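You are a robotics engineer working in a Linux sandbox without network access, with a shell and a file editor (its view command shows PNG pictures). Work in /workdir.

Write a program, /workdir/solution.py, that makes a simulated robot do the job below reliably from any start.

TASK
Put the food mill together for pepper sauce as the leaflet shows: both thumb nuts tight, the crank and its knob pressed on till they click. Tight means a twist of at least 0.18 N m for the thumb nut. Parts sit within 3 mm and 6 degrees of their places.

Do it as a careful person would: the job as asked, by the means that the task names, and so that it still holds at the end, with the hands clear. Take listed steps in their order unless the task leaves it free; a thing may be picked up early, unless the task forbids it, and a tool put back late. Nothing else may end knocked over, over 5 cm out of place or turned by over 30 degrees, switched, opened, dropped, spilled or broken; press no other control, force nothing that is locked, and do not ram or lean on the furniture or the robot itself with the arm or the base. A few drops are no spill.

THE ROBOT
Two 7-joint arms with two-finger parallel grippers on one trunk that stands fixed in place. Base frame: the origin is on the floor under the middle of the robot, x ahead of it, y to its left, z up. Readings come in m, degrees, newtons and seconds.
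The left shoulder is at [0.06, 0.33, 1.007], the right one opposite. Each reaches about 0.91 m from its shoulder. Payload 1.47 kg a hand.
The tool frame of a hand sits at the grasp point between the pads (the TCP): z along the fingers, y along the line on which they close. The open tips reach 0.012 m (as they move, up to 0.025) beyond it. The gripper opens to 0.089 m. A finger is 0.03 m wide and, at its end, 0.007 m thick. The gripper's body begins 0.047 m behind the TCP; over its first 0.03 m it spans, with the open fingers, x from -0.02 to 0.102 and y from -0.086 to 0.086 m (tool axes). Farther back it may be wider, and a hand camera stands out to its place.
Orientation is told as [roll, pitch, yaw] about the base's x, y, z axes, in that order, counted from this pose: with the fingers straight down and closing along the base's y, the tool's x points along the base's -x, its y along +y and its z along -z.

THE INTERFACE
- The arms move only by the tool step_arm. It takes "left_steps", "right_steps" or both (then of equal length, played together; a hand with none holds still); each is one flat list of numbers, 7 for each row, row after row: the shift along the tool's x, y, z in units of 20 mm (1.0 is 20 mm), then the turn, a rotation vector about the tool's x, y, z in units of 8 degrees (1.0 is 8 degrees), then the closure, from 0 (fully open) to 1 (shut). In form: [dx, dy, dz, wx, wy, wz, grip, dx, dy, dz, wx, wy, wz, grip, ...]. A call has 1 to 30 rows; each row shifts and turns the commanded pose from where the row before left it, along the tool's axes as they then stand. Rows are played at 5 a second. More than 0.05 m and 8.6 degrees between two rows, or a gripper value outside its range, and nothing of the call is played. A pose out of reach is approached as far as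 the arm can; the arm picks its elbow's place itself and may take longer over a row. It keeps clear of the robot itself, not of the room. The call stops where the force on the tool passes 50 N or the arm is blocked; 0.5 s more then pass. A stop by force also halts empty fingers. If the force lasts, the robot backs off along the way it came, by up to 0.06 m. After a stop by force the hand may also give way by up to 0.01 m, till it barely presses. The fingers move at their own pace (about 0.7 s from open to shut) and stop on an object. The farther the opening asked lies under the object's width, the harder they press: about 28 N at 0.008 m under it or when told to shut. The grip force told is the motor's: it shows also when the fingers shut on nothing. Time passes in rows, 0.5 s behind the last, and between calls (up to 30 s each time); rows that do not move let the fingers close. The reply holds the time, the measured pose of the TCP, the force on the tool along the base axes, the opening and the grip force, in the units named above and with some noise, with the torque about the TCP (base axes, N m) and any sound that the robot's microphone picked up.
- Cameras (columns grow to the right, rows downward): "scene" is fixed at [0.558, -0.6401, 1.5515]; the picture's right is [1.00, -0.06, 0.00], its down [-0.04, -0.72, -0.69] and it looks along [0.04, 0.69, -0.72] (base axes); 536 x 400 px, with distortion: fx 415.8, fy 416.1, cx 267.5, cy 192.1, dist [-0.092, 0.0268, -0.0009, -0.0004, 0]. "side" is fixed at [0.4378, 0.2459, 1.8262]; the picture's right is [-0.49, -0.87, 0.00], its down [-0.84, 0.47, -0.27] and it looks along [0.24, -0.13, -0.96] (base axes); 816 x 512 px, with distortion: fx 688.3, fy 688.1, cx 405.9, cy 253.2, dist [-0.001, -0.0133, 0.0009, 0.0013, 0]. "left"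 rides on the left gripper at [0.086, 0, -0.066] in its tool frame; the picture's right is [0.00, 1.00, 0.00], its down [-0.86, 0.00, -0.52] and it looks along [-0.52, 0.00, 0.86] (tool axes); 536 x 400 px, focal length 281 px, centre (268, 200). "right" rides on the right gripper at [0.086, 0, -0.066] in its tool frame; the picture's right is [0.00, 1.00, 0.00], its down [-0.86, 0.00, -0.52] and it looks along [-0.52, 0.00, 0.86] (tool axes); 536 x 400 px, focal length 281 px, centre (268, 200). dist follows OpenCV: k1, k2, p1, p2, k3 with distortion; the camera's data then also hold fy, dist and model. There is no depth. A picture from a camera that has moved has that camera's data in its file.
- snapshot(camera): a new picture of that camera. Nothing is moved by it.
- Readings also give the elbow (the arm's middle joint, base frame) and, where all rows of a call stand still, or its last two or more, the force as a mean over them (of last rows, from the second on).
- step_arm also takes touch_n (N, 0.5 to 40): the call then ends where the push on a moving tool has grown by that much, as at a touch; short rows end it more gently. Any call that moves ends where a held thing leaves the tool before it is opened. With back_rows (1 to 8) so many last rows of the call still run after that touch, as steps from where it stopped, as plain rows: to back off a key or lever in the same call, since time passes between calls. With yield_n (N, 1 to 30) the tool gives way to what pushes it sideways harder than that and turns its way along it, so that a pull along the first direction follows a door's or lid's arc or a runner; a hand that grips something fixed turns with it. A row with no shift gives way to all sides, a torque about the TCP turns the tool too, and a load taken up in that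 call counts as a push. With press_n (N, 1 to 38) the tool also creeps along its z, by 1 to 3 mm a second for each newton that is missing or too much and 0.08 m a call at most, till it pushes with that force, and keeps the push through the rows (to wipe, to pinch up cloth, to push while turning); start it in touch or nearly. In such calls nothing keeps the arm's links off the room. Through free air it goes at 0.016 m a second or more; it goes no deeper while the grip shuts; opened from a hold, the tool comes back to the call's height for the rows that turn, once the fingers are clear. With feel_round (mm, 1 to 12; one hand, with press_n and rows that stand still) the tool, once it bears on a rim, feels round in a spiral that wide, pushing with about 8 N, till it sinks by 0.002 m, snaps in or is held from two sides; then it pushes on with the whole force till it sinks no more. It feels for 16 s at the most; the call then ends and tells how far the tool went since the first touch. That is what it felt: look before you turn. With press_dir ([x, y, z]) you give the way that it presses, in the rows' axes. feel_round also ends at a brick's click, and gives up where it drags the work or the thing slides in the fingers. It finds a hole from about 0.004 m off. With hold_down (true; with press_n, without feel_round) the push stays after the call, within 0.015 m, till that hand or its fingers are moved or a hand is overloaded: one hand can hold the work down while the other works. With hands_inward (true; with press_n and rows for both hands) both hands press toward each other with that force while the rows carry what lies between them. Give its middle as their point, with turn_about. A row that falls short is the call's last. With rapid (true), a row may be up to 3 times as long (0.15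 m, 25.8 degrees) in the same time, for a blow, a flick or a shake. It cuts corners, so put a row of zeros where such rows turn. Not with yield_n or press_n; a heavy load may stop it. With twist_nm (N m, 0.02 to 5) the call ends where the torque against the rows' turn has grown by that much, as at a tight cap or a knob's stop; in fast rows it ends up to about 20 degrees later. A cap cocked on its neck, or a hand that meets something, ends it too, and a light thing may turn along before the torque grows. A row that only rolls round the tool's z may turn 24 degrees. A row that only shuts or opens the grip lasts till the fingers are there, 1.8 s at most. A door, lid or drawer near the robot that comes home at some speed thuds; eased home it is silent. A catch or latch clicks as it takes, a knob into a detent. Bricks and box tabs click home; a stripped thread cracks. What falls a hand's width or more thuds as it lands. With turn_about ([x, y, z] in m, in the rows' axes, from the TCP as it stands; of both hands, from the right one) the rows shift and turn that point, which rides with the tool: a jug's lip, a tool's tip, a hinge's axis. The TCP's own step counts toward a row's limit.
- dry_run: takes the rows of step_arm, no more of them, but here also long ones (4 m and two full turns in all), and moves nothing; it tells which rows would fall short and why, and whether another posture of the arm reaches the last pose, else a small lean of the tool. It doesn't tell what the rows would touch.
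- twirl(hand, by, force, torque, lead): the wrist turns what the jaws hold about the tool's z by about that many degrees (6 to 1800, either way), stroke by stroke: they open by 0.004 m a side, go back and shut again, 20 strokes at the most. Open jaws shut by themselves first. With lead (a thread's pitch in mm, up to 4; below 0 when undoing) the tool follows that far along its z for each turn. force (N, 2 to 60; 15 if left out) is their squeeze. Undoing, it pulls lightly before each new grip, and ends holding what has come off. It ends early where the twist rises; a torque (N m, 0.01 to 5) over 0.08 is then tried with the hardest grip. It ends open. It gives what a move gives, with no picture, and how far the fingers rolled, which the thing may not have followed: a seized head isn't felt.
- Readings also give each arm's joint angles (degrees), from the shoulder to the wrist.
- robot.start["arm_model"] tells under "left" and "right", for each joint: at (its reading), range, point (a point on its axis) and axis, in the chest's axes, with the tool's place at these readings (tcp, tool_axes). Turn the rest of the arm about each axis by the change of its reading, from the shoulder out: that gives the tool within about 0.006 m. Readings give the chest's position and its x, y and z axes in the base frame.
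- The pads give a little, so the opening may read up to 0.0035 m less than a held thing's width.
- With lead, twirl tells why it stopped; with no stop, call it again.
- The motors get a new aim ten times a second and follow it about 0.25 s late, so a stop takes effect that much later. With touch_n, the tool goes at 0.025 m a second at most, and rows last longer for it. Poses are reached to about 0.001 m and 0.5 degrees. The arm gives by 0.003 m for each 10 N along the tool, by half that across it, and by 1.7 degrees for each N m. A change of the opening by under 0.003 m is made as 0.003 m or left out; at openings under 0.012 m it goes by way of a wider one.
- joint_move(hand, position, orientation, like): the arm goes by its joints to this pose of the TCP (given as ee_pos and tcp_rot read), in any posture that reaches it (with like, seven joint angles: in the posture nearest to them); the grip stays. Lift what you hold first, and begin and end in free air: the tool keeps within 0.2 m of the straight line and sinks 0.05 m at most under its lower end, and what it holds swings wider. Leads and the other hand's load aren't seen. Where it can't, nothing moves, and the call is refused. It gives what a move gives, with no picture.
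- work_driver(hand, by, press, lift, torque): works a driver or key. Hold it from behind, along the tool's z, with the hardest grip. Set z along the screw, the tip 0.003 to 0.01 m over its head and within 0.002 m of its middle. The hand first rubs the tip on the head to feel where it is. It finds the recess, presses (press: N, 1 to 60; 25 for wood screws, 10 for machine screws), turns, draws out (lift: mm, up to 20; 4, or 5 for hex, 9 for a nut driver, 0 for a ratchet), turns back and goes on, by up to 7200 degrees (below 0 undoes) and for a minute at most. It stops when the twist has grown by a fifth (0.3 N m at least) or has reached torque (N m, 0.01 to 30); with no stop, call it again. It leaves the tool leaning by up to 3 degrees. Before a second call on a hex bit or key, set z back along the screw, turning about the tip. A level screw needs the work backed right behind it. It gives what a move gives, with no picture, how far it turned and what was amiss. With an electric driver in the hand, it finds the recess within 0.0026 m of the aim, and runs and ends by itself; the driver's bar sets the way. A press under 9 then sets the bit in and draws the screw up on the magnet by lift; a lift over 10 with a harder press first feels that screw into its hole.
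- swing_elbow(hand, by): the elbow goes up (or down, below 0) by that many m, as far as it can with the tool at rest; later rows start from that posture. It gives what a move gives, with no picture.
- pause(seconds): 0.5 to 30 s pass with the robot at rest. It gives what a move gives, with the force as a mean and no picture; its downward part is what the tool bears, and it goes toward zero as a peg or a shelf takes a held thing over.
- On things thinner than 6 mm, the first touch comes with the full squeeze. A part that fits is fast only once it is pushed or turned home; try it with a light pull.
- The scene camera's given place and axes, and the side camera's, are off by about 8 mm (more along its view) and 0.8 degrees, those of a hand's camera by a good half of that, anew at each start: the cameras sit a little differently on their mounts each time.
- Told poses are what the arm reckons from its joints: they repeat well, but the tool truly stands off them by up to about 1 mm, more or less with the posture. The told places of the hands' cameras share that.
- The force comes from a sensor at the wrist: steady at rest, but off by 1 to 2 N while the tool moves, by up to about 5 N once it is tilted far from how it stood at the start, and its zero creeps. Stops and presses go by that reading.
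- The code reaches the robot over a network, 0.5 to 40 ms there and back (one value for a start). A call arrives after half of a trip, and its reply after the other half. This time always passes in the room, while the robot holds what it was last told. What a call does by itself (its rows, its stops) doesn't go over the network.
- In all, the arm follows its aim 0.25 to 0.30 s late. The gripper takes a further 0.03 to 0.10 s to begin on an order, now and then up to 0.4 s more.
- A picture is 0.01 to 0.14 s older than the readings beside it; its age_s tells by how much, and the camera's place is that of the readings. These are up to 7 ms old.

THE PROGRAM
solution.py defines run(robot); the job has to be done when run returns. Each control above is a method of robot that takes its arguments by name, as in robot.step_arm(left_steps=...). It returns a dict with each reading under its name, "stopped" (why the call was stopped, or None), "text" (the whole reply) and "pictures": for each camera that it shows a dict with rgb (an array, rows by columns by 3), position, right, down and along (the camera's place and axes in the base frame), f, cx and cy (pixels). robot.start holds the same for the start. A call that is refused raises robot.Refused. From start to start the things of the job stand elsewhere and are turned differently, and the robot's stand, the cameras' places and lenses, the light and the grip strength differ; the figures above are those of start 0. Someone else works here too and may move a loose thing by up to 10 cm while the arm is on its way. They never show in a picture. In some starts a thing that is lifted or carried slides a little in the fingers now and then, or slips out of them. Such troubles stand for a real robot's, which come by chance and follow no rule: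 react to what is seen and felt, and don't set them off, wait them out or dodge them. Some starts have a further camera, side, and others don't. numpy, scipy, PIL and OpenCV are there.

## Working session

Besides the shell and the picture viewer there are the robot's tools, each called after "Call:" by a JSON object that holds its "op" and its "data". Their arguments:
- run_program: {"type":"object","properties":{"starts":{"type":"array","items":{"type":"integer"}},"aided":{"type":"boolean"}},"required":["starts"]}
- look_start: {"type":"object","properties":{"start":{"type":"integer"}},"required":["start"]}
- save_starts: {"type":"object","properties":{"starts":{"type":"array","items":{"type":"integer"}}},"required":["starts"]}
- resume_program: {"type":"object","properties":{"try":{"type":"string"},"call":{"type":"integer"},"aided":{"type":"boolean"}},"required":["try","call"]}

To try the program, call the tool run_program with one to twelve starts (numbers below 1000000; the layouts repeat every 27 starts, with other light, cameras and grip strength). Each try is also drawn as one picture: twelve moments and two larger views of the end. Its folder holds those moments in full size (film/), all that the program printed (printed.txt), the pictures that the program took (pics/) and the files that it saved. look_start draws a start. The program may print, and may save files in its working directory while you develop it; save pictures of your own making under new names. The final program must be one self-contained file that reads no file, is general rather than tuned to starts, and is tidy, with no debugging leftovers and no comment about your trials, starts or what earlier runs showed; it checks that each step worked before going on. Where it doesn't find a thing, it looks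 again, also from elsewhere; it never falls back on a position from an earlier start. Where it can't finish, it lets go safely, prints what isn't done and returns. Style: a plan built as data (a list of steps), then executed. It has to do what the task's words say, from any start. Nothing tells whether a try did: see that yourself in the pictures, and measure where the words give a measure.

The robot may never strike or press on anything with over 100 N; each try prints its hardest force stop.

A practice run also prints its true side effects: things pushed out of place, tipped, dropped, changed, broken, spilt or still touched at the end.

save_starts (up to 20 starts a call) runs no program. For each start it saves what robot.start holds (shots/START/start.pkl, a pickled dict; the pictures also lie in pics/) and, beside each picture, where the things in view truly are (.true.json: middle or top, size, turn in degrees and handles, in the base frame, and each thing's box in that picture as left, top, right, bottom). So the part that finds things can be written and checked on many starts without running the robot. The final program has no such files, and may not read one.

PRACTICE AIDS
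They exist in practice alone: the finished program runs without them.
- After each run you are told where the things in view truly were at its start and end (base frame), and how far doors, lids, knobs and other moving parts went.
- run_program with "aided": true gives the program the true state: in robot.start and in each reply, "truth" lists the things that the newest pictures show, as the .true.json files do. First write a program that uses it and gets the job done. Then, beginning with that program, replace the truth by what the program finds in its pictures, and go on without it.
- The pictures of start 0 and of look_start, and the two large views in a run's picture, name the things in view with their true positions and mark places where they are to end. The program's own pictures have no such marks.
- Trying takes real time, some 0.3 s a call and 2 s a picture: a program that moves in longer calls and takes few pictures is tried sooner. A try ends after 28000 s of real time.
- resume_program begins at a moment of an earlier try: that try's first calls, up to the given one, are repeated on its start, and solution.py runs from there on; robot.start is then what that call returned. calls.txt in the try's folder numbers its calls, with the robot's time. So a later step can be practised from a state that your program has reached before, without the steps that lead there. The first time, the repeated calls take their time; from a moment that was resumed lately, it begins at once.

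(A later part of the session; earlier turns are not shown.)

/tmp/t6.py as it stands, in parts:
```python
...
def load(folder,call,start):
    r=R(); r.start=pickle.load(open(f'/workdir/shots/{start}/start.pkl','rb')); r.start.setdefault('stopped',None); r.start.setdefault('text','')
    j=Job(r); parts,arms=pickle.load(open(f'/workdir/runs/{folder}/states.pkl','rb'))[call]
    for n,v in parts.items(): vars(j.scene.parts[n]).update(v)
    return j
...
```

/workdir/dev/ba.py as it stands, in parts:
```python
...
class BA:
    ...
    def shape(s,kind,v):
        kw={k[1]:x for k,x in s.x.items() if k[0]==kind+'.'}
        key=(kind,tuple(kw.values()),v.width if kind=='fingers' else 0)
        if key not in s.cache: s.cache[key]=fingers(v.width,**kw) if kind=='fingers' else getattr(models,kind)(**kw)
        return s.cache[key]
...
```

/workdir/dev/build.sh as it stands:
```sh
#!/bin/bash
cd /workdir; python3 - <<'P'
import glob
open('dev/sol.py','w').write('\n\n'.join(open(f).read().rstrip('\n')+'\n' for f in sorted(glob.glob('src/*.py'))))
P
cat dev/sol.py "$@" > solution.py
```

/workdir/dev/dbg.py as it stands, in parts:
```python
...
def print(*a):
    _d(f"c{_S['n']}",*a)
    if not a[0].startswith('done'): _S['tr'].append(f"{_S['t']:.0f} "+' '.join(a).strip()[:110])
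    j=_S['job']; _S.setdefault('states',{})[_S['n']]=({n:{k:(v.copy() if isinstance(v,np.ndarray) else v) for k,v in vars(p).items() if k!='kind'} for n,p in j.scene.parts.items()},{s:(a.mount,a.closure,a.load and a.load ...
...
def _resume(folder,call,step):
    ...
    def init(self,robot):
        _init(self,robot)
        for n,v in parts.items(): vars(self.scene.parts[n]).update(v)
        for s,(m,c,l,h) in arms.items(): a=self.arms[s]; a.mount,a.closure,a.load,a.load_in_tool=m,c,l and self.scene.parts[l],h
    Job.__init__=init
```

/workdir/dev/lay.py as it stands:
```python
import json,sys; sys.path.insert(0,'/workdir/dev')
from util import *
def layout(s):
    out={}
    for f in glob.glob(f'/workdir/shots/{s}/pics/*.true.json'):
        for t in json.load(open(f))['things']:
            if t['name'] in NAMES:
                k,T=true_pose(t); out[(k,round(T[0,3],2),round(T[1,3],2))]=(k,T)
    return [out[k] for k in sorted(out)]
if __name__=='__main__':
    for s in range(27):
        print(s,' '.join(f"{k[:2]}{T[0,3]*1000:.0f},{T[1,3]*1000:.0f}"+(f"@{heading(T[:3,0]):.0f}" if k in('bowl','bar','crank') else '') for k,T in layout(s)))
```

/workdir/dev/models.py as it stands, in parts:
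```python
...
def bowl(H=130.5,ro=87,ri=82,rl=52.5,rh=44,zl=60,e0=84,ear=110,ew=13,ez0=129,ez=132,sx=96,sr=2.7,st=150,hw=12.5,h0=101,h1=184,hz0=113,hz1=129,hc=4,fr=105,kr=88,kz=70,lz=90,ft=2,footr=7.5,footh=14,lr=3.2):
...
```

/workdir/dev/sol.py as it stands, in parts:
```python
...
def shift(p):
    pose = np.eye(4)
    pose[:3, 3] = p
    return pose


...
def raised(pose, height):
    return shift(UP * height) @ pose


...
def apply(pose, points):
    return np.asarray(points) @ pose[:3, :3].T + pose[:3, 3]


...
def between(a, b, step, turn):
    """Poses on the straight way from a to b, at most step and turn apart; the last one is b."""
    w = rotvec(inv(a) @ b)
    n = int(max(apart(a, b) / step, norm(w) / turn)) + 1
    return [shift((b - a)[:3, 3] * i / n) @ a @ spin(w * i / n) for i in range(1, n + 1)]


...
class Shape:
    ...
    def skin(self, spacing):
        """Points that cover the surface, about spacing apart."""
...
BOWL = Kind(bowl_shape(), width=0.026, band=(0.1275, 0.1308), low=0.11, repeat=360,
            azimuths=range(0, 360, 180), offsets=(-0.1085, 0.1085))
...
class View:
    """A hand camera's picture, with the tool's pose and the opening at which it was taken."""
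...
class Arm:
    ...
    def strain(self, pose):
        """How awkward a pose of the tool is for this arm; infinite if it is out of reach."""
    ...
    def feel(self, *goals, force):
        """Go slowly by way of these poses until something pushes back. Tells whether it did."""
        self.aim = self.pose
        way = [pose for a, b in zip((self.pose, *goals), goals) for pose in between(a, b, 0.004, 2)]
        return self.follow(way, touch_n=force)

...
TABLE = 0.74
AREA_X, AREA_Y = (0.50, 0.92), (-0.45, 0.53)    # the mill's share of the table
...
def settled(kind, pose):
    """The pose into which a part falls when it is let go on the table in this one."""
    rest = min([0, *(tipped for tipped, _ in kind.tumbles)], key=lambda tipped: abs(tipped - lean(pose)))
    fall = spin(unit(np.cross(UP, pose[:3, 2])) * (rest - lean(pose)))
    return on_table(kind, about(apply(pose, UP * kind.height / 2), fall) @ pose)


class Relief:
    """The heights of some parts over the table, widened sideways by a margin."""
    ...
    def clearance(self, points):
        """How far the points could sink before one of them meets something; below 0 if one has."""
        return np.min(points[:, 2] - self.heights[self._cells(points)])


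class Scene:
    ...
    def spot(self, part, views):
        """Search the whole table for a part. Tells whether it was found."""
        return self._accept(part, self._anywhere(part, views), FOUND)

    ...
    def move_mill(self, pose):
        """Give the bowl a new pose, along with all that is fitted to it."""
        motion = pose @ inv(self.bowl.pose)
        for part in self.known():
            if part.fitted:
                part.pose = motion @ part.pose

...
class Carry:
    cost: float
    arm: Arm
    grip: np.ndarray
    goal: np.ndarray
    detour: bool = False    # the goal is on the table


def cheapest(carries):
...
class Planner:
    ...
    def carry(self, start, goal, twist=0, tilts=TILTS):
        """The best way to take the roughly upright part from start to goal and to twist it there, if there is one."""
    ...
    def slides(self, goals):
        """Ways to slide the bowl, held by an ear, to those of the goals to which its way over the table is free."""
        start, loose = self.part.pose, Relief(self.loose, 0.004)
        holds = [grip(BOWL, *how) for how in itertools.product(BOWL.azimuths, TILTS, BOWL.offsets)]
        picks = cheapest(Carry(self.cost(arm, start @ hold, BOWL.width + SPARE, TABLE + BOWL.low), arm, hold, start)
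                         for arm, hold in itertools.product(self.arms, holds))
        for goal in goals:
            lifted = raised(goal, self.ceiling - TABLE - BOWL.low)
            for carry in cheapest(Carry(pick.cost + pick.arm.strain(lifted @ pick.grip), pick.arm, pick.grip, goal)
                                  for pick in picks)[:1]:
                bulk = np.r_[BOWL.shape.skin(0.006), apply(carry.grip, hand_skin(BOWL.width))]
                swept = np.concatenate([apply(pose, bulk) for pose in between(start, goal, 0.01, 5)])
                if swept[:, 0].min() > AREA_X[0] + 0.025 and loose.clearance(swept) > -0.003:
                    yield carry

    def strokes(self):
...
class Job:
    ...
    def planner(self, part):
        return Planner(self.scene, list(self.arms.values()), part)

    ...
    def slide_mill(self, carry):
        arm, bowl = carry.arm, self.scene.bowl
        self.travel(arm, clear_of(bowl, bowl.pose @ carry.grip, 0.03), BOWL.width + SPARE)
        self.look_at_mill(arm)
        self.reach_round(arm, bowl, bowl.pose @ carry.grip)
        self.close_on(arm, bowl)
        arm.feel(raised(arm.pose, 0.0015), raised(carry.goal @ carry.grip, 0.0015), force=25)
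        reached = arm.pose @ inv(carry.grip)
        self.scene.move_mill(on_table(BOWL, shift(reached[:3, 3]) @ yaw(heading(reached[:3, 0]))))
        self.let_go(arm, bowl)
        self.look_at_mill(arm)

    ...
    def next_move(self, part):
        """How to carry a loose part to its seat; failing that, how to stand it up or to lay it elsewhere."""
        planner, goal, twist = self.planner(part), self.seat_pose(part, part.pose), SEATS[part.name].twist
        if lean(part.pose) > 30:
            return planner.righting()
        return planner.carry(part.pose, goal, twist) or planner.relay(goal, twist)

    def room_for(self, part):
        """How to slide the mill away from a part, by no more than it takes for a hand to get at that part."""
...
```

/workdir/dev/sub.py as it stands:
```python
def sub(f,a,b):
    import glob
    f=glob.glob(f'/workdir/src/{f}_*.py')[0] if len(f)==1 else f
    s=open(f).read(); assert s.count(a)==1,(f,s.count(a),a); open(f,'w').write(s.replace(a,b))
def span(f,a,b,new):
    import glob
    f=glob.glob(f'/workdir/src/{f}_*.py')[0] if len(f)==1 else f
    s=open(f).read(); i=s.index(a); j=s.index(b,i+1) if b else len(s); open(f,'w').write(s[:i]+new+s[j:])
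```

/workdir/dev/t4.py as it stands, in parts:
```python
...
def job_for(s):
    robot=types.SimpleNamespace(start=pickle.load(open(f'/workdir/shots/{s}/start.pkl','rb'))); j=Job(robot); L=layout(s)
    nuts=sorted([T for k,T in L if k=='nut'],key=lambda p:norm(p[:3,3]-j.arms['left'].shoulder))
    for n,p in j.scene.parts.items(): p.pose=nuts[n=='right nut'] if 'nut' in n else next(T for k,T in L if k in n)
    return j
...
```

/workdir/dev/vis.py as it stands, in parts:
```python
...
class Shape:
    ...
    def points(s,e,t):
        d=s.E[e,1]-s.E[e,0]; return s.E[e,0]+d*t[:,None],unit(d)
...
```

```bash
cd /workdir; cat dev/show.py | head -20; cat src/a_*.py | sed -n '/^# ---.*parts\|^@dataclass(frozen=True, eq=False)\|^class Kind/,$p' | head -130; cat dev/t5.py
```

```text
import sys; sys.path.insert(0,'/workdir/dev')
from util import *
# show.py run cols scale crop|- idx...
log=pickle.load(open(sorted(glob.glob(f'/workdir/runs/{sys.argv[1]}*/log.pkl'),key=len)[0],'rb'))
if len(sys.argv)<3: print([(i,e['tag']) for i,e in enumerate(log)]); sys.exit()
cols,sc=int(sys.argv[2]),float(sys.argv[3]); ims=[]
for i in sys.argv[5:]:
    e=log[int(i)]; im=e['pic']['rgb'][:,:,::-1]
    if sys.argv[4]!='-': x0,y0,x1,y1=map(int,sys.argv[4].split(',')); im=im[y0:y1,x0:x1]
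    im=cv2.resize(im,None,fx=sc,fy=sc,interpolation=cv2.INTER_CUBIC); cv2.putText(im,f"{i} {e['tag']}",(4,14),0,.5,(0,255,255),1); ims.append(im)
grid(ims,cols)
class Kind:
    """What a part looks like and where it is gripped. Its origin is on its axis, at its foot."""
    shape: Shape
    width: float = 0.0              # across the place of the grip
    band: tuple = None              # heights over its foot between which it has that width
    low: float = 0.0                # height over its foot down to which the fingers go
    repeat: int = 0                 # turn after which it looks the same; 0 if it is round
    tint: tuple = None              # how its red, green and blue differ from grey
    tumbles: tuple = ()             # other ways to lie: how far it is tipped over, and toward which of its sides
    reversible: bool = False        # its two ends are alike
    azimuths: range = range(0, 360, 15)     # of the grip, round its axis
    offsets: tuple = (0.0,)                 # of the grip, along its x axis

    @property
    def height(self):
        return self.shape.corners[:, 2].max()

    @property
    def size(self):
        return np.ptp(self.shape.corners, axis=0).max()

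    def extent(self, pose):
        """Heights of its lowest and its highest point."""
        heights = apply(pose, self.shape.corners)[:, 2]
        return heights.min(), heights.max()

    def period(self, pose):
        """Turn about the vertical after which it looks the same; 0 if it always does."""
        return self.repeat if abs(pose[2, 2]) > 0.95 else 360

    def alike(self, pose):
        """Poses in which it looks the same as in this one."""
        ends = [pose]
        if self.reversible and lean(pose) > 45:
            ends.append(pose @ about(UP * self.height / 2, spin([180, 0, 0])))
        return [end @ yaw(turn) for end in ends for turn in range(0, 360, self.repeat or 15)]


BOWL = Kind(bowl_shape(), width=0.026, band=(0.1275, 0.1308), low=0.11, repeat=360,
            azimuths=range(0, 360, 180), offsets=(-0.1085, 0.1085))
DISC = Kind(Shape(lathe([(0, 0), (50.9, 0), (50.9, 2.6), (0, 2.6)], sides=48), peg(5, 1, 23, 1.5)),
            width=0.010, band=(0.005, 0.0215), low=0.0055)
PADDLE = Kind(paddle_shape(), width=0.010, band=(0.050, 0.116), low=0.085, repeat=120, tumbles=((110, -5),))
SLEEVE = Kind(Shape(lathe([(6.5, 0), (10.5, 0), (10.5, 22), (6.5, 22), (6.5, 0)])),
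              width=0.021, band=(0, 0.022), low=0.004, tint=(-0.6, -0.2, 0.8), tumbles=((90, 0),), reversible=True)
BAR = Kind(bar_shape(), width=0.026, band=(0, 0.0098), low=0.002, repeat=180,
           azimuths=range(0, 360, 180), offsets=tuple(x * MM for x in range(-96, 97, 12)))
NUT = Kind(Shape(lathe([(3, 1.5), (4.5, 0), (7.5, 0), (7.5, 4.8), (13.15, 4.8), (13.15, 15.9), (3, 15.9), (3, 1.5)])),
           width=0.0265, band=(0.0048, 0.0159), low=0.003, tint=(0.55, 0.25, -0.8),
           tumbles=((38, 0), (90, 0), (180, 0)))
CRANK_ARM = box(8, 72.2, -6.3, 6.3, 0, 4.7)
CRANK = Kind(Shape(peg(11.5, 0, 22.8, 1.5), CRANK_ARM, peg(4, 1, 22.6, 1, CRANK_PIN_X)),
             width=0.023, band=(0.0065, 0.0213), low=0.007, repeat=360, tumbles=((90, 86), (90, -86), (180, 0)))
KNOB = Kind(Shape(lathe([(0, 1), (5.6, 1), (5.6, 0), (12.4, 0), (12.4, 21.6), (14.2, 27), (11.7, 35.3), (3, 38.7),
                         (0, 38.7)])),
            width=0.029, band=(0.025, 0.029), low=0.010, tint=(0.8, -0.35, -0.45),
            tumbles=((86, 0), (157, 0), (180, 0)))
BOWL_WITH_BAR = replace(BOWL, shape=Shape(*BOWL.shape.solids, *(solid + UP * EAR_Z for solid in BAR.shape.solids)))


def tip_reach(opening):
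    """How far the finger tips lie beyond the TCP: their links swing forward as they shut."""
    return np.sqrt(0.055 ** 2 - (opening / 2 - 0.00894) ** 2) - 0.030


@lru_cache(maxsize=None)
def finger_shape(opening):
    """Pads, backing plates and ribs of both fingers, in the tool frame."""
    y, z = opening / 2 / MM, tip_reach(opening) / MM
    plates = [(14.6, 0.1, 2.25, -37.8, -0.6, 2.45), (15.7, 2.25, 7.2, -39, 0.9, 3.7), (7.7, 6.2, 14.1, -38, -8.55, 3.3)]
    return Shape(*(plate(half, side * (y + y0), side * (y + y1), z + z0, z + z1, corner)
                   for side in (1, -1) for half, y0, y1, z0, z1, corner in plates))


def finger_cover(opening):
    """The fingers and their links with a margin: what lies behind this counts as hidden."""
    y, z = opening / 2 / MM, tip_reach(opening) / MM
    blocks = [(16.5, -0.8, 8.5, z - 60, z + 1.5), (10, 0, 15.5, z - 70, z - 8), (20, -3, 40, -80, z - 45)]
    return Shape(*(box(-half, half, side * (y + y0), side * (y + y1), z0, z1)
                   for side in (1, -1) for half, y0, y1, z0, z1 in blocks))


@lru_cache(maxsize=None)
def hand_skin(opening):
    """Points on the whole gripper, in the tool frame: fingers, knuckles, body and camera."""
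    y, z, knuckle = opening / 2 / MM, tip_reach(opening) / MM, 54 + 0.4 * opening / MM
    pairs = [(15, y + 2, y + 7, z - 40, z - 0.5), (8, y + 7, y + 14, z - 40, z - 9),
             (14, y + 2, y + 33, z - 70, z - 40), (14, 20, knuckle, -90, z - 58)]
    fingers = [box(-half, half, side * y0, side * y1, z0, z1) for side in (1, -1) for half, y0, y1, z0, z1 in pairs]
    body = [box(-28, 28, -51, 51, -95, -44), box(-38, 38, -49, 49, -185, -95),
            box(-57, -30, -20, 20, -123, -85), box(30, 110, -13, 13, -130, -64)]
    return np.concatenate([Shape(*fingers).skin(0.006), Shape(*body).skin(0.009)])


WRIST = Shape(box(-50, 50, -125, 125, -300, -185))
"""Monte Carlo: can a fallen part be got at?  t5.py n seed"""
from t4 import *
import collections
rng=np.random.default_rng(int(sys.argv[2])); order=[s.arguments[0] for s in PLAN if s.action is Job.put]; C=collections.Counter()
for k in range(int(sys.argv[1])):
    s=rng.integers(27); name=rng.choice(sys.argv[3:] or ['sleeve','left nut','right nut','crank','knob']); j=job_for(s); j.mill_place=j.scene.bowl.pose
    for n in order[:order.index(name)]:
        p=j.scene.parts[n]; p.pose=j.seat_pose(p,p.pose); p.fitted=True
    p=j.scene.parts[name]; kind=p.kind; a,b=p.pose[:3,3].copy(),j.scene.bowl.pose[:3,3]
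    rests=[(0,0),*kind.tumbles]; tip,side=rests[rng.integers(len(rests))]
    low=np.concatenate([apply(o.pose,o.kind.shape.skin(.004)) for o in j.scene.known(but=p)]); low=low[low[:,2]<TABLE+.03]
    while True:
        place=a+(b-a)*rng.uniform(0,.7)+rng.normal(size=3)*[.06,.06,0]
        pose=on_table(kind,shift(place)@yaw(rng.uniform(0,360))@spin([0,tip,0])@yaw(-side)); P=apply(pose,kind.shape.skin(.006))
        if P[:,0].min()>.51 and P[:,0].max()<.88 and norm(P[:,None,:2]-low[None,:,:2],axis=2).min()>.003: break
    p.pose=pose; p.strayed=True; out=[]; t=time.time(); res='LOOP'
    for _ in range(8):
        c=j.next_move(p)
        if not c:
            try: c=j.room_for(p)
            except Trouble: res='FAIL'; break
            out.append(f"slide{c.arm.side[0]}{np.round((c.goal-j.scene.bowl.pose)[:2,3]*100).astype(int)}"); j.scene.move_mill(c.goal); continue
        if not c.detour: res='ok'; break
        out.append(f"{c.arm.side[0]}{tilt_of(p.pose@c.grip):.0f}>{tilt_of(c.goal@c.grip):.0f}:L{lean(c.goal):.0f}"); p.pose=settled(kind,c.goal)
    if res=='ok' and any('slide' in o for o in out):
        p.pose=c.goal; p.fitted=True
        if not list(j.planner(j.scene.bowl).slides([j.mill_place])): out.append('NOBACK')
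    C[res]+=1
    print(res,s,name,tip,f"{heading(pose[:3,2]) if 0<tip<180 else 0:.0f}",np.round(place[:2],2),np.round((place-b)[:2]*100).astype(int),*out,f'{time.time()-t:.0f}s',flush=True)
print(C)
```

```bash
cd /workdir; md5sum solution.py; grep -n "def grid" -A5 dev/util.py; python3 dev/show.py 030_start71 3 0.9 - 16 17 18; sed -n '/^def bowl_shape/,/^def paddle/p' src/a_*.py; cat dev/t4.py | head -30
```

```text
a483adebfeba5adb263ba5840df8577a  solution.py
17:def grid(ims,cols,out='/tmp/a.png'):
18-    ims=list(ims)
19-    while len(ims)%cols: ims.append(ims[0]*0)
20-    cv2.imwrite(out,np.vstack([np.hstack(ims[i:i+cols]) for i in range(0,len(ims),cols)]))
21-def replay(v):
22-    """scene and view as they stood when logged view v was taken"""
def bowl_shape():
    wall = lathe([(44, 57.3), (54.5, 57.3), (84, 129), (87.1, 129), (87.1, 129.8), (82.4, 129.8),
                  (52.3, 59.3), (44, 59.3), (44, 57.3)], sides=64)
    solids = [wall, box(-12.2, 12.2, 99.5, 183.6, 115, 126)]
    for side in (1, -1):
        solids += [box(side * 84.7, side * 110, -13, 13, 127.5, EAR_Z), peg(2.6, 129, 149.5, 1, side * STUD_X)]
    leg = capped([lathe([(3.4, z)], x, 12)[0] for x, z in ((100, 7), (88.2, 69), (73, 88))])
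    foot = lathe([(0, 0), (5.7, 0), (7.7, 2.5), (7.7, 8.5), (5, 14), (0, 14)], 100, 12)
    return Shape(*solids, *(apply(yaw(a), s) for a in (45, 135, 225, 315) for s in (leg, foot)))


def paddle_shape():
# offline planner check on all layouts
from lay import *
import types
def job_for(s):
    robot=types.SimpleNamespace(start=pickle.load(open(f'/workdir/shots/{s}/start.pkl','rb'))); j=Job(robot); L=layout(s)
    nuts=sorted([T for k,T in L if k=='nut'],key=lambda p:norm(p[:3,3]-j.arms['left'].shoulder))
    for n,p in j.scene.parts.items(): p.pose=nuts[n=='right nut'] if 'nut' in n else next(T for k,T in L if k in n)
    return j
def d(arm,T): return f"{heading(T[:3,0]):.0f}"
if __name__=='__main__':
  for s in map(int,sys.argv[1:]) if sys.argv[1:] else range(27):
    j=job_for(s); out=[]; t=time.time()
    for st in PLAN[1:-2]:
        part=j.scene.parts[st.arguments[0]]; pl=j.planner(part)
        try:
            if st.action is Job.put:
                seat=SEATS[part.name]; goal=j.seat_pose(part,part.pose); c=pl.carry(part.pose,goal,seat.twist); r=''
                if not c: c=pl.relay(goal,seat.twist); part.pose=c.goal; r=f'RELAY{c.arm.side[0]}'; c=pl.carry(part.pose,goal,seat.twist)
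                out.append(f"{r}{c.arm.side[0]}{tilt_of(c.grip):.0f}:{d(c.arm,part.pose@c.grip)}>{d(c.arm,c.goal@c.grip)}"+(f"o{apply(c.grip,[0,0,.017])[0]*1000:.0f}c{c.cost:.0f}" if part.kind is BAR else '')); part.pose=c.goal; part.fitted=True
            elif st.action is Job.tighten: a,t_,az,n=pl.strokes(); out.append(f"[{a.side[0]}{t_},{n}]")
            elif st.action is Job.press: a,T=pl.push(); out.append(f"({a.side[0]}{tilt_of(T):.0f},{d(a,T)})")
        except (Trouble,AttributeError) as e: out.append('FAIL')
    print(s,*out,f'{time.time()-t:.0f}s')
```

View /tmp/a.png

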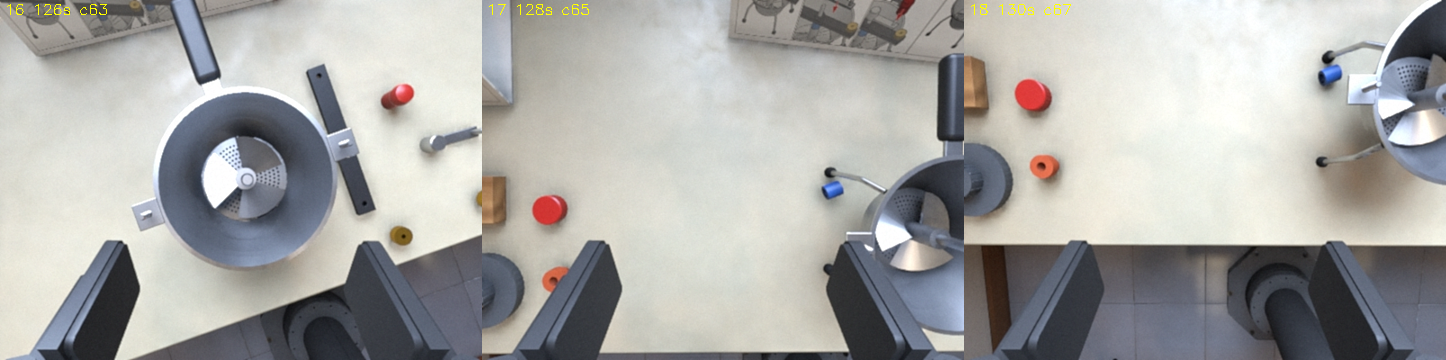

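```bash
cd /workdir/dev; cat > /tmp/r4.py <<'P'
import sys; sys.path.insert(0,'/workdir/dev')
from t4 import *
log=pickle.load(open('/workdir/runs/030_start71/log.pkl','rb')); v=log[20]
j=job_for(71%27)
for n,(p,f) in v['parts'].items(): j.scene.parts[n].pose,j.scene.parts[n].fitted=p,f
sc=j.scene; p=sc.parts['sleeve']; p.strayed=True
print(sc.spot(p,[View(e['pic'],e['opening'],e['mount']) for e in log[16:21]]),np.round(p.pose,3))
start=sc.bowl.pose; pl=j.planner(sc.bowl); loose=Relief(pl.loose,.004)
print('clearance now',loose.clearance(apply(start,BOWL.shape.skin(.006))))
feet=apply(start,BOWL.shape.skin(.002)); feet=feet[feet[:,2]<TABLE+.025]; S=apply(p.pose,p.kind.shape.skin(.002)); print('gap',norm(feet[:,None]-S[None],axis=2).min())
pickle.dump({n:(q.pose,q.fitted) for n,q in sc.parts.items()},open('/tmp/s71.pkl','wb'))
P
timeout 300 python3 /tmp/r4.py
```

```text
True [[ 0.    0.93  0.37  0.74]
 [-0.    0.37 -0.93  0.17]
 [-1.    0.    0.    0.75]
 [ 0.    0.    0.    1.  ]]
clearance now -0.00012232840194992267
gap 0.005455859363998501
```

```bash
cd /workdir; grep -n "^def between" -A8 src/a_*.py; python3 - <<'P'
import sys; sys.path.insert(0,'dev')
from sub import *
sub('e','''    detour: bool = False    # the goal is on the table
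''','''    detour: bool = False    # the goal is on the table
    via: np.ndarray = None  # the corner of a slide
''')
sub('e','''        """Ways to slide the bowl, held by an ear, to those of the goals to which its way over the table is free."""
''','''        """Ways to slide the bowl, held by an ear, to those goals to which a way is free, straight or round a corner."""
''')
sub('e','''                swept = np.concatenate([apply(pose, bulk) for pose in between(start, goal, 0.01, 5)])
                if swept[:, 0].min() > AREA_X[0] + 0.025 and loose.clearance(swept) > -0.003:
                    yield carry
''','''                for first_leg in (goal - start)[:3, 3] * [[0, 0, 0], [0, 1, 0], [1, 0, 0]]:
                    via = shift(first_leg) @ start
                    way = [*between(start, via, 0.01, 5), *between(via, goal, 0.01, 5)]
                    if carry.arm.strain(via @ carry.grip) < np.inf and all(free(apply(pose, bulk)) for pose in way):
                        yield replace(carry, via=via)
                        break
''')
sub('e','''                         for arm, hold in itertools.product(self.arms, holds))
        for goal in goals:
''','''                         for arm, hold in itertools.product(self.arms, holds))

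        def free(points):
            return points[:, 0].min() > AREA_X[0] + 0.025 and loose.clearance(points) > -0.003

        for goal in goals:
''')
sub('f','''        arm.feel(raised(arm.pose, 0.0015), raised(carry.goal @ carry.grip, 0.0015), force=25)
''','''        way = arm.pose, carry.via @ carry.grip, carry.goal @ carry.grip
        arm.feel(*(raised(tool, 0.0015) for tool in way), force=25)
''')
P
bash dev/build.sh
cat > /tmp/r5.py <<'P'
import sys; sys.path.insert(0,'/workdir/dev')
from t4 import *
j=job_for(71%27)
for n,(p,f) in pickle.load(open('/tmp/s71.pkl','rb')).items(): j.scene.parts[n].pose,j.scene.parts[n].fitted=p,f
p=j.scene.parts['sleeve']; p.strayed=True; j.mill_place=j.scene.bowl.pose; t=time.time()
for _ in range(6):
    c=j.next_move(p)
    if not c:
        c=j.room_for(p); print('slide',c.arm.side,np.round((c.via-j.scene.bowl.pose)[:2,3],3),np.round((c.goal-j.scene.bowl.pose)[:2,3],3)); j.scene.move_mill(c.goal); continue
    print(c.arm.side,c.detour,np.round(c.goal[:3,3],3))
    if not c.detour: break
    p.pose=settled(p.kind,c.goal)
print(time.time()-t)
P
cd dev; timeout 300 python3 /tmp/r5.py
```

```text
87:def between(a, b, step, turn):
88-    """Poses on the straight way from a to b, at most step and turn apart; the last one is b."""
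89-    w = rotvec(inv(a) @ b)
90-    n = int(max(apart(a, b) / step, norm(w) / turn)) + 1
91-    return [shift((b - a)[:3, 3] * i / n) @ a @ spin(w * i / n) for i in range(1, n + 1)]
92-
93-
94-# ---------------------------------------------------------------- shapes
95-# A solid is a stack of rings of points, in mm.
slide left [ 0.   -0.03] [-0.06 -0.03]
left True [0.73 0.22 0.75]
left True [0.73 0.21 0.75]
left False [0.64 0.06 0.85]
2.255842685699463
```

```bash
cd /workdir; grep -c "via" src/e_grips.py src/f_job.py; echo "_resume('030_start71',58,3)" > /tmp/res.py; bash dev/build.sh dev/dbg.py /tmp/res.py; sed -n 56,60p runs/030_start71/calls.txt
```

```text
src/e_grips.py:5
src/f_job.py:1
56 114.9 s step_arm
57 116.1 s step_arm
58 120.3 s step_arm
59 121.4 s step_arm
60 122.6 s step_arm
```

Call:
{"op": "resume_program", "data": {"try": "030_start71", "call": 58, "aided": true}}

```text
start 71: the program crashed; ended at 246 s after 74 calls; force stops 0; side effects: none; picture: runs/031_start71/film.png
truly, at the start (base frame, m): food mill bowl middle [0.745, 0.093, 0.815], turned -90.0 degrees; sieve disc middle [0.594, 0.283, 0.751], turned 178.0 degrees; mill paddle middle [0.76, 0.295, 0.799], turned -107.0 degrees; spacer sleeve middle [0.749, 0.405, 0.751], turned 151.0 degrees; cross bar middle [0.7, -0.056, 0.748], turned 0.0 degrees; thumb nut middle [0.543, -0.09, 0.748], turned 171.0 degrees; thumb nut middle [0.551, -0.225, 0.748], turned 167.0 degrees; mill crank middle [0.649, -0.206, 0.751], turned -94.0 degrees; crank knob middle [0.73, -0.143, 0.759], turned 163.0 degrees
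truly, at the end (base frame, m): food mill bowl middle [0.692, 0.06, 0.815], turned -94.0 degrees; sieve disc middle [0.643, 0.064, 0.811], turned 175.0 degrees; mill paddle middle [0.643, 0.063, 0.861], turned -94.0 degrees; spacer sleeve middle [0.644, 0.063, 0.858], turned 164.0 degrees; cross bar middle [0.7, -0.056, 0.748], turned 0.0 degrees; thumb nut middle [0.543, -0.09, 0.748], turned 171.0 degrees; thumb nut middle [0.551, -0.225, 0.748], turned 167.0 degrees; mill crank middle [0.649, -0.206, 0.751], turned -94.0 degrees; crank knob middle [0.73, -0.143, 0.759], turned 163.0 degrees; gift box left front ear middle [0.57, -0.551, 0.741], turned to -0.0 degrees (shut 90.0, open 0.0); gift box left inner wall middle [0.649, -0.479, 0.741], turned to -0.0 degrees (shut 90.0, open 0.0); gift box left wall top middle [0.649, -0.51, 0.741], turned to -0.0 degrees (shut 90.0, open 0.0); gift box left outer wall middle [0.649, -0.541, 0.741], turned to -0.0 degrees (shut 90.0, open 0.0); leaflet middle [1.03, 0.093, 0.873], turned -96.0 degrees; gift box front wall middle [0.569, -0.661, 0.741], turned to 0.0 degrees (shut 90.0, open 0.0); gift box left back ear middle [0.727, -0.551, 0.741], turned to 0.0 degrees (shut 90.0, open 0.0)
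truly, parts that move: gift box left front ear turns from 90 (shut) to 0 (open) degrees: -0 at the start, -0 to -0 on the way, -0 at the end; gift box left inner wall turns from 90 (shut) to 0 (open) degrees: -0 at the start, -0 to -0 on the way, -0 at the end; gift box left wall top turns from 90 (shut) to 0 (open) degrees: -0 at the start, -0 to -0 on the way, -0 at the end; gift box left outer wall turns from 90 (shut) to 0 (open) degrees: -0 at the start, -0 to -0 on the way, -0 at the end; gift box front wall turns from 90 (shut) to 0 (open) degrees: 0 at the start, 0 to 0 on the way, 0 at the end; gift box left back ear turns from 90 (shut) to 0 (open) degrees: 0 at the start, 0 to 0 on the way, 0 at the end
 cpu 20s
Traceback (most recent call last):
  File "solution.py", line 1664, in run
    _run0(_R(robot))
    ~~~~~^^^^^^^^^^^
  File "solution.py", line 1594, in run
    if not carry_out(robot, job, step):
           ~~~~~~~~~^^^^^^^^^^^^^^^^^^
  File "solution.py", line 1580, in carry_out
    step.action(job, *step.arguments)
    ~~~~~~~~~~~^^^^^^^^^^^^^^^^^^^^^^
  File "solution.py", line 1455, in put
    self.restore_mill()
    ~~~~~~~~~~~~~~~~~^^
  File "solution.py", line 1365, in restore_mill
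    if apart(bowl.pose, self.mill_place) > 0.025 or angle_between(bowl.pose, self.mill_place) > 15:
       ~~~~~^^^^^^^^^^^^^^^^^^^^^^^^^^^^
  File "solution.py", line 74, in apart
    return norm(a[:3, 3] - b[:3, 3])
                           ~^^^^^^^
TypeError: 'NoneType' object is not subscriptable
```

```bash
cd /workdir; grep -q mill_place dev/dbg.py || python3 - <<'P'
import sys; sys.path.insert(0,'dev')
from sub import *
sub('/workdir/dev/dbg.py','''        for n,v in parts.items(): vars(self.scene.parts[n]).update(v)
''','''        for n,v in parts.items(): vars(self.scene.parts[n]).update(v)
        self.mill_place=self.scene.bowl.pose
''')
P
grep -c mill_place dev/dbg.py; bash dev/build.sh dev/dbg.py /tmp/res.py
```

```text
1
```

Call:
{"op": "resume_program", "data": {"try": "030_start71", "call": 58, "aided": true}}

```text
start 71: the program ran to its end; ended at 485 s after 201 calls; force stops 0; side effects: none; picture: runs/032_start71/film.png
truly, at the start (base frame, m): food mill bowl middle [0.745, 0.093, 0.815], turned -90.0 degrees; sieve disc middle [0.594, 0.283, 0.751], turned 178.0 degrees; mill paddle middle [0.76, 0.295, 0.799], turned -107.0 degrees; spacer sleeve middle [0.749, 0.405, 0.751], turned 151.0 degrees; cross bar middle [0.7, -0.056, 0.748], turned 0.0 degrees; thumb nut middle [0.543, -0.09, 0.748], turned 171.0 degrees; thumb nut middle [0.551, -0.225, 0.748], turned 167.0 degrees; mill crank middle [0.649, -0.206, 0.751], turned -94.0 degrees; crank knob middle [0.73, -0.143, 0.759], turned 163.0 degrees
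truly, at the end (base frame, m): food mill bowl middle [0.745, 0.093, 0.815], turned -90.0 degrees; sieve disc middle [0.696, 0.093, 0.811], turned 178.0 degrees; mill paddle middle [0.696, 0.093, 0.861], turned -89.0 degrees; spacer sleeve middle [0.669, 0.12, 0.813], turned 16.0 degrees; cross bar middle [0.7, -0.056, 0.748], turned 0.0 degrees; thumb nut middle [0.543, -0.09, 0.748], turned 171.0 degrees; thumb nut middle [0.551, -0.225, 0.748], turned 167.0 degrees; mill crank middle [0.649, -0.206, 0.751], turned -94.0 degrees; crank knob middle [0.73, -0.143, 0.759], turned 163.0 degrees; rubber bung middle [0.618, 0.549, 0.753], turned 180.0 degrees; gift box left front ear middle [0.57, -0.551, 0.741], turned to -0.0 degrees (shut 90.0, open 0.0); gift box left inner wall middle [0.649, -0.479, 0.741], turned to -0.0 degrees (shut 90.0, open 0.0); gift box left wall top middle [0.649, -0.51, 0.741], turned to -0.0 degrees (shut 90.0, open 0.0); gift box left outer wall middle [0.649, -0.541, 0.741], turned to -0.0 degrees (shut 90.0, open 0.0); jar lid middle [0.598, 0.659, 0.757], turned 180.0 degrees; airlock cap middle [0.713, 0.564, 0.748], turned 180.0 degrees
truly, parts that move: gift box left front ear turns from 90 (shut) to 0 (open) degrees: -0 at the start, -0 to -0 on the way, -0 at the end; gift box left inner wall turns from 90 (shut) to 0 (open) degrees: -0 at the start, -0 to -0 on the way, -0 at the end; gift box left wall top turns from 90 (shut) to 0 (open) degrees: -0 at the start, -0 to -0 on the way, -0 at the end; gift box left outer wall turns from 90 (shut) to 0 (open) degrees: -0 at the start, -0 to -0 on the way, -0 at the end; gift box front wall turns from 90 (shut) to 0 (open) degrees: 0 at the start, 0 to 0 on the way, 0 at the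 end; gift box left back ear turns from 90 (shut) to 0 (open) degrees: 0 at the start, 0 to 0 on the way, 0 at the end; gift box left lid wing turns from 90 (shut) to 0 (open) degrees: 0 at the start, 0 to 0 on the way, 0 at the end
173 trouble: the sleeve isn't where it was
195 trouble: no hand gets at the sleeve where it lies
223 trouble: no hand gets at the sleeve where it lies
264 trouble: the sleeve isn't where it was
296 trouble: the sleeve isn't where it was
329 trouble: the sleeve needs another grip
354 trouble: the sleeve isn't where it was
388 trouble: the sleeve needs another grip
414 trouble: the sleeve isn't where it was
437 trouble: no hand gets at the sleeve where it lies
478 trouble: the sleeve isn't where it was
485 not done: put the sleeve on the shaft; put the cross bar on; start the left thumb nut; tighten the left thumb  cpu 86s
```

```bash
cd /workdir; grep -v "^[0-9]*   c" runs/032_start71/dbg.txt | sed -n 1,14p | cut -c1-150; python3 dev/show.py 032_start71 3 0.9 - 0 2 5
```

```text
137   v4 spot sleeve q0.66/1.00 e[-27.1 -354.9 -62.5] lean90.0/0 3.8s
137 c71   trouble: no hand gets at the sleeve where it lies
161   v9 spot sleeve q0.66/1.00 e[-25.7 -356.1 -62.5] lean90.0/0 3.7s
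161 take sleeve right tilt5>5 az-5>-5 from[654 -237 750] to[707 -240 750] lean90>90 cost0.0
173   v10 track_loose sleeve q0.20/1.00 e[-26.8 -355.5 -62.5] lean90.0/0 1.4s
173 c90   trouble: the sleeve isn't where it was
195   v15 spot sleeve q0.67/0.89 e[-25.0 -345.6 -62.5] lean90.0/0 3.7s
195 c107   trouble: no hand gets at the sleeve where it lies
223   v20 spot sleeve q0.61/1.00 e[-27.1 -355.3 -62.5] lean90.0/0 3.8s
223 c123   trouble: no hand gets at the sleeve where it lies
252   v25 spot sleeve q0.74/1.00 e[-25.9 -355.9 -62.5] lean90.0/0 3.6s
252 take sleeve right tilt5>5 az-5>-5 from[654 -237 751] to[707 -240 750] lean90>90 cost0.0
264   v26 track_loose sleeve q0.21/0.99 e[-27.0 -355.6 -62.5] lean90.0/0 1.4s
264 c145   trouble: the sleeve isn't where it was
```

View /tmp/a.png

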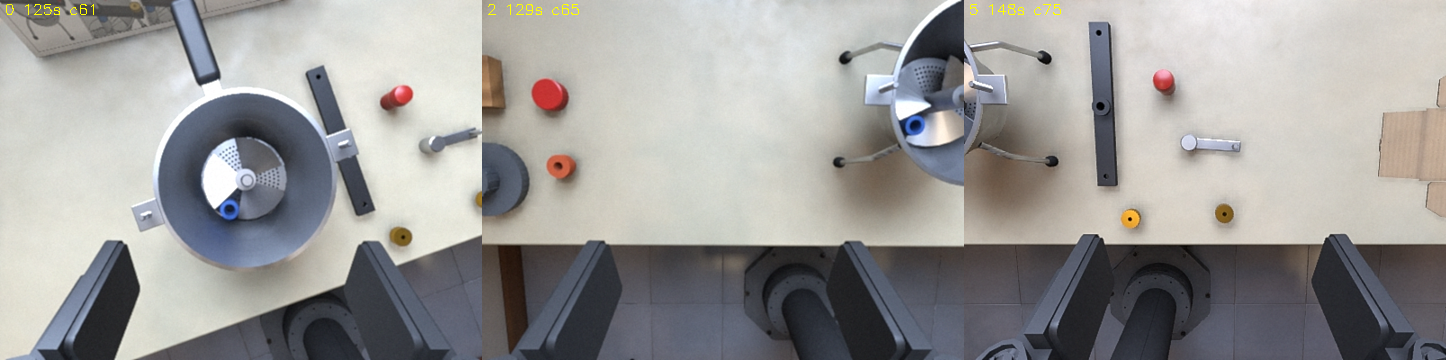

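```bash
cd /workdir; grep -c "no hold" runs/032_start71/dbg.txt; echo "_resume('030_start71',73,3)" > /tmp/res.py; bash dev/build.sh dev/dbg.py /tmp/res.py; tail -1 solution.py
```

```text
0
_resume('030_start71',73,3)
```

Call:
{"op": "resume_program", "data": {"try": "030_start71", "call": 73, "aided": true}}

```text
start 71: the program ran to its end; ended at 790 s after 407 calls; force stops 0; side effects: none; picture: runs/033_start71/film.png
truly, at the start (base frame, m): food mill bowl middle [0.745, 0.093, 0.815], turned -90.0 degrees; sieve disc middle [0.594, 0.283, 0.751], turned 178.0 degrees; mill paddle middle [0.76, 0.295, 0.799], turned -107.0 degrees; spacer sleeve middle [0.749, 0.405, 0.751], turned 151.0 degrees; cross bar middle [0.7, -0.056, 0.748], turned 0.0 degrees; thumb nut middle [0.543, -0.09, 0.748], turned 171.0 degrees; thumb nut middle [0.551, -0.225, 0.748], turned 167.0 degrees; mill crank middle [0.649, -0.206, 0.751], turned -94.0 degrees; crank knob middle [0.73, -0.143, 0.759], turned 163.0 degrees
truly, at the end (base frame, m): food mill bowl middle [0.742, 0.089, 0.815], turned -93.0 degrees; sieve disc middle [0.693, 0.092, 0.811], turned 176.0 degrees; mill paddle middle [0.693, 0.092, 0.861], turned -93.0 degrees; spacer sleeve middle [0.693, 0.092, 0.858], turned 124.0 degrees; cross bar middle [0.693, 0.091, 0.879], turned -93.0 degrees; thumb nut middle [0.697, 0.187, 0.889], turned -161.0 degrees; thumb nut middle [0.688, -0.005, 0.889], turned 164.0 degrees; mill crank middle [0.691, 0.062, 0.915], turned -94.0 degrees; crank knob middle [0.689, 0.028, 0.929], turned 177.0 degrees; gift box left front ear middle [0.57, -0.551, 0.741], turned to -0.0 degrees (shut 90.0, open 0.0); rubber bung middle [0.618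, 0.549, 0.753], turned 180.0 degrees; gift box left inner wall middle [0.649, -0.479, 0.741], turned to -0.0 degrees (shut 90.0, open 0.0); gift box left wall top middle [0.649, -0.51, 0.741], turned to -0.0 degrees (shut 90.0, open 0.0); gift box left outer wall middle [0.649, -0.541, 0.741], turned to -0.0 degrees (shut 90.0, open 0.0); jar lid middle [0.598, 0.659, 0.757], turned 180.0 degrees; airlock cap middle [0.713, 0.564, 0.748], turned 180.0 degrees
truly, parts that move: gift box left front ear turns from 90 (shut) to 0 (open) degrees: -0 at the start, -0 to -0 on the way, -0 at the end; gift box left inner wall turns from 90 (shut) to 0 (open) degrees: -0 at the start, -0 to -0 on the way, -0 at the end; gift box left wall top turns from 90 (shut) to 0 (open) degrees: -0 at the start, -0 to -0 on the way, -0 at the end; gift box left outer wall turns from 90 (shut) to 0 (open) degrees: -0 at the start, -0 to -0 on the way, -0 at the end; gift box front wall turns from 90 (shut) to 0 (open) degrees: 0 at the start, 0 to 0 on the way, 0 at the end; gift box left back ear turns from 90 (shut) to 0 (open) degrees: 0 at the start, 0 to 0 on the way, 0 at the end
185 trouble: the sleeve needs another grip
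265 trouble: the cross bar slipped out of the fingers
790 The food mill is put together. cpu 50s
```

```bash
cd /workdir; bash dev/build.sh; rm -rf /tmp/src_v7; cp -r src /tmp/src_v7; md5sum solution.py; awk 'length>120{print FILENAME": "FNR": "length}' solution.py; grep -n -i "open(\|truth\|pickle\|debug\|start [0-9]" solution.py; python3 -m pyflakes solution.py 2>&1 | head -3; diff <(cat runs/029_start100/solution.py) solution.py; python3 dev/ev.py 033 | tail -1
python3 - <<'P'
import pickle,numpy as np
log=pickle.load(open('/workdir/runs/030_start73/log.pkl','rb')); o=[]
for v in log:
    T=v['truth'] or []; b=[t for t in T if t['name']=='food mill bowl']; n=[t for t in T if t['name']=='thumb nut' and t['centre'][1]<.05 and t['centre'][2]>.88]
    if b and n: o.append((v['tag'].split()[1],round(n[0]['centre'][2],4),round(n[0]['yaw']-b[0]['yaw'])))
print(o[:34])
P
grep "twist$\|twist " runs/030_start73/dbg.txt | cut -c1-170 | tail -6
```

```text
d0dfeb2cb811d9655b1f1889f09a88cc  solution.py
python3.13: No module named pyflakes
672c672
< CERTAIN = 0.78      # among other people's things
---
> CERTAIN = 0.78      # among other people's things, or on the table's edge
755c755
<         """Whether what matches has the part's colour, and is neither its twin nor a stranger's thing."""
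---
>         """Whether what matches is over the table, has the part's colour, and isn't its twin or a stranger's thing."""
757c757,761
<         if match.quality < (0.25 if AREA_Y[0] < pose[1, 3] < AREA_Y[1] else CERTAIN):
---
>         if match.quality < 0.25:
>             return False
>         x, y, _ = apply(pose, part.kind.shape.skin(0.009)).mean(0)
>         in_share = x > AREA_X[0] + 0.01 and AREA_Y[0] < y < AREA_Y[1]
>         if x < AREA_X[0] or not (in_share or match.quality >= CERTAIN):
956a961
>     via: np.ndarray = None  # the corner of a slide
1071c1076
<         """Ways to slide the bowl, held by an ear, to those of the goals to which its way over the table is free."""
---
>         """Ways to slide the bowl, held by an ear, to those goals to which a way is free, straight or round a corner."""
1075a1081,1084
> 
>         def free(points):
>             return points[:, 0].min() > AREA_X[0] + 0.025 and loose.clearance(points) > -0.003
> 
1081,1083c1090,1095
<                 swept = np.concatenate([apply(pose, bulk) for pose in between(start, goal, 0.01, 5)])
<                 if swept[:, 0].min() > AREA_X[0] + 0.025 and loose.clearance(swept) > -0.003:
<                     yield carry
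---
>                 for first_leg in (goal - start)[:3, 3] * [[0, 0, 0], [0, 1, 0], [1, 0, 0]]:
>                     via = shift(first_leg) @ start
>                     way = [*between(start, via, 0.01, 5), *between(via, goal, 0.01, 5)]
>                     if carry.arm.strain(via @ carry.grip) < np.inf and all(free(apply(pose, bulk)) for pose in way):
>                         yield replace(carry, via=via)
>                         break
1343c1355,1356
<         arm.feel(raised(arm.pose, 0.0015), raised(carry.goal @ carry.grip, 0.0015), force=25)
---
>         way = arm.pose, carry.via @ carry.grip, carry.goal @ carry.grip
>         arm.feel(*(raised(tool, 0.0015) for tool in way), force=25)
    past seat l:14 r:15
[('c231', 0.914, -61), ('c233', 0.904, -61), ('c236', 0.895, 254), ('c239', 0.895, 254), ('c242', 0.895, 254), ('c245', 0.895, 254), ('c250', 0.894, 104), ('c256', 0.894, -46), ('c262', 0.894, 165), ('c268', 0.893, 15), ('c274', 0.893, 225), ('c279', 0.892, 76), ('c285', 0.892, -72), ('c290', 0.892, 138), ('c296', 0.891, -12), ('c302', 0.891, 199), ('c308', 0.89, 49), ('c314', 0.89, 259), ('c320', 0.889, 109), ('c325', 0.889, -41), ('c331', 0.889, -88), ('c336', 0.889, -85), ('c339', 0.889, -93), ('c341', 0.889, 261), ('c347', 0.889, 261), ('c352', 0.889, 261), ('c354', 0.889, 261), ('c356', 0.889, 261), ('c359', 0.889, 261), ('c361', 0.889, 261), ('c373', 0.889, 261), ('c379', 0.889, 261), ('c381', 0.889, 261), ('c383', 0.889, 261)]
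362   c203 l {'twist_nm': 0.22} [650.0 185.8 910.6] F [0.9 -0.7 0.1] Mz -0.26 w 0.0258 28.0 stopped in row 11 (left hand): twist
369   c209 l {'twist_nm': 0.25} [649.6 184.8 911.3] F [1.3 -0.7 -0.1] Mz -0.06 w 0.0258 28.1 stopped in row 2 (left hand): twist
583   c328 r {'twist_nm': 0.22} [679.5 -1.8 911.3] F [1.0 0.0 0.3] Mz -0.13 w 0.0258 27.8 stopped in row 8 (right hand): twist
588   c333 r {'twist_nm': 0.18} [674.7 -0.7 911.2] F [-2.5 -1.1 1.1] Mz -0.15 w 0.027 27.2 stopped in row 2 (right hand): twist
```

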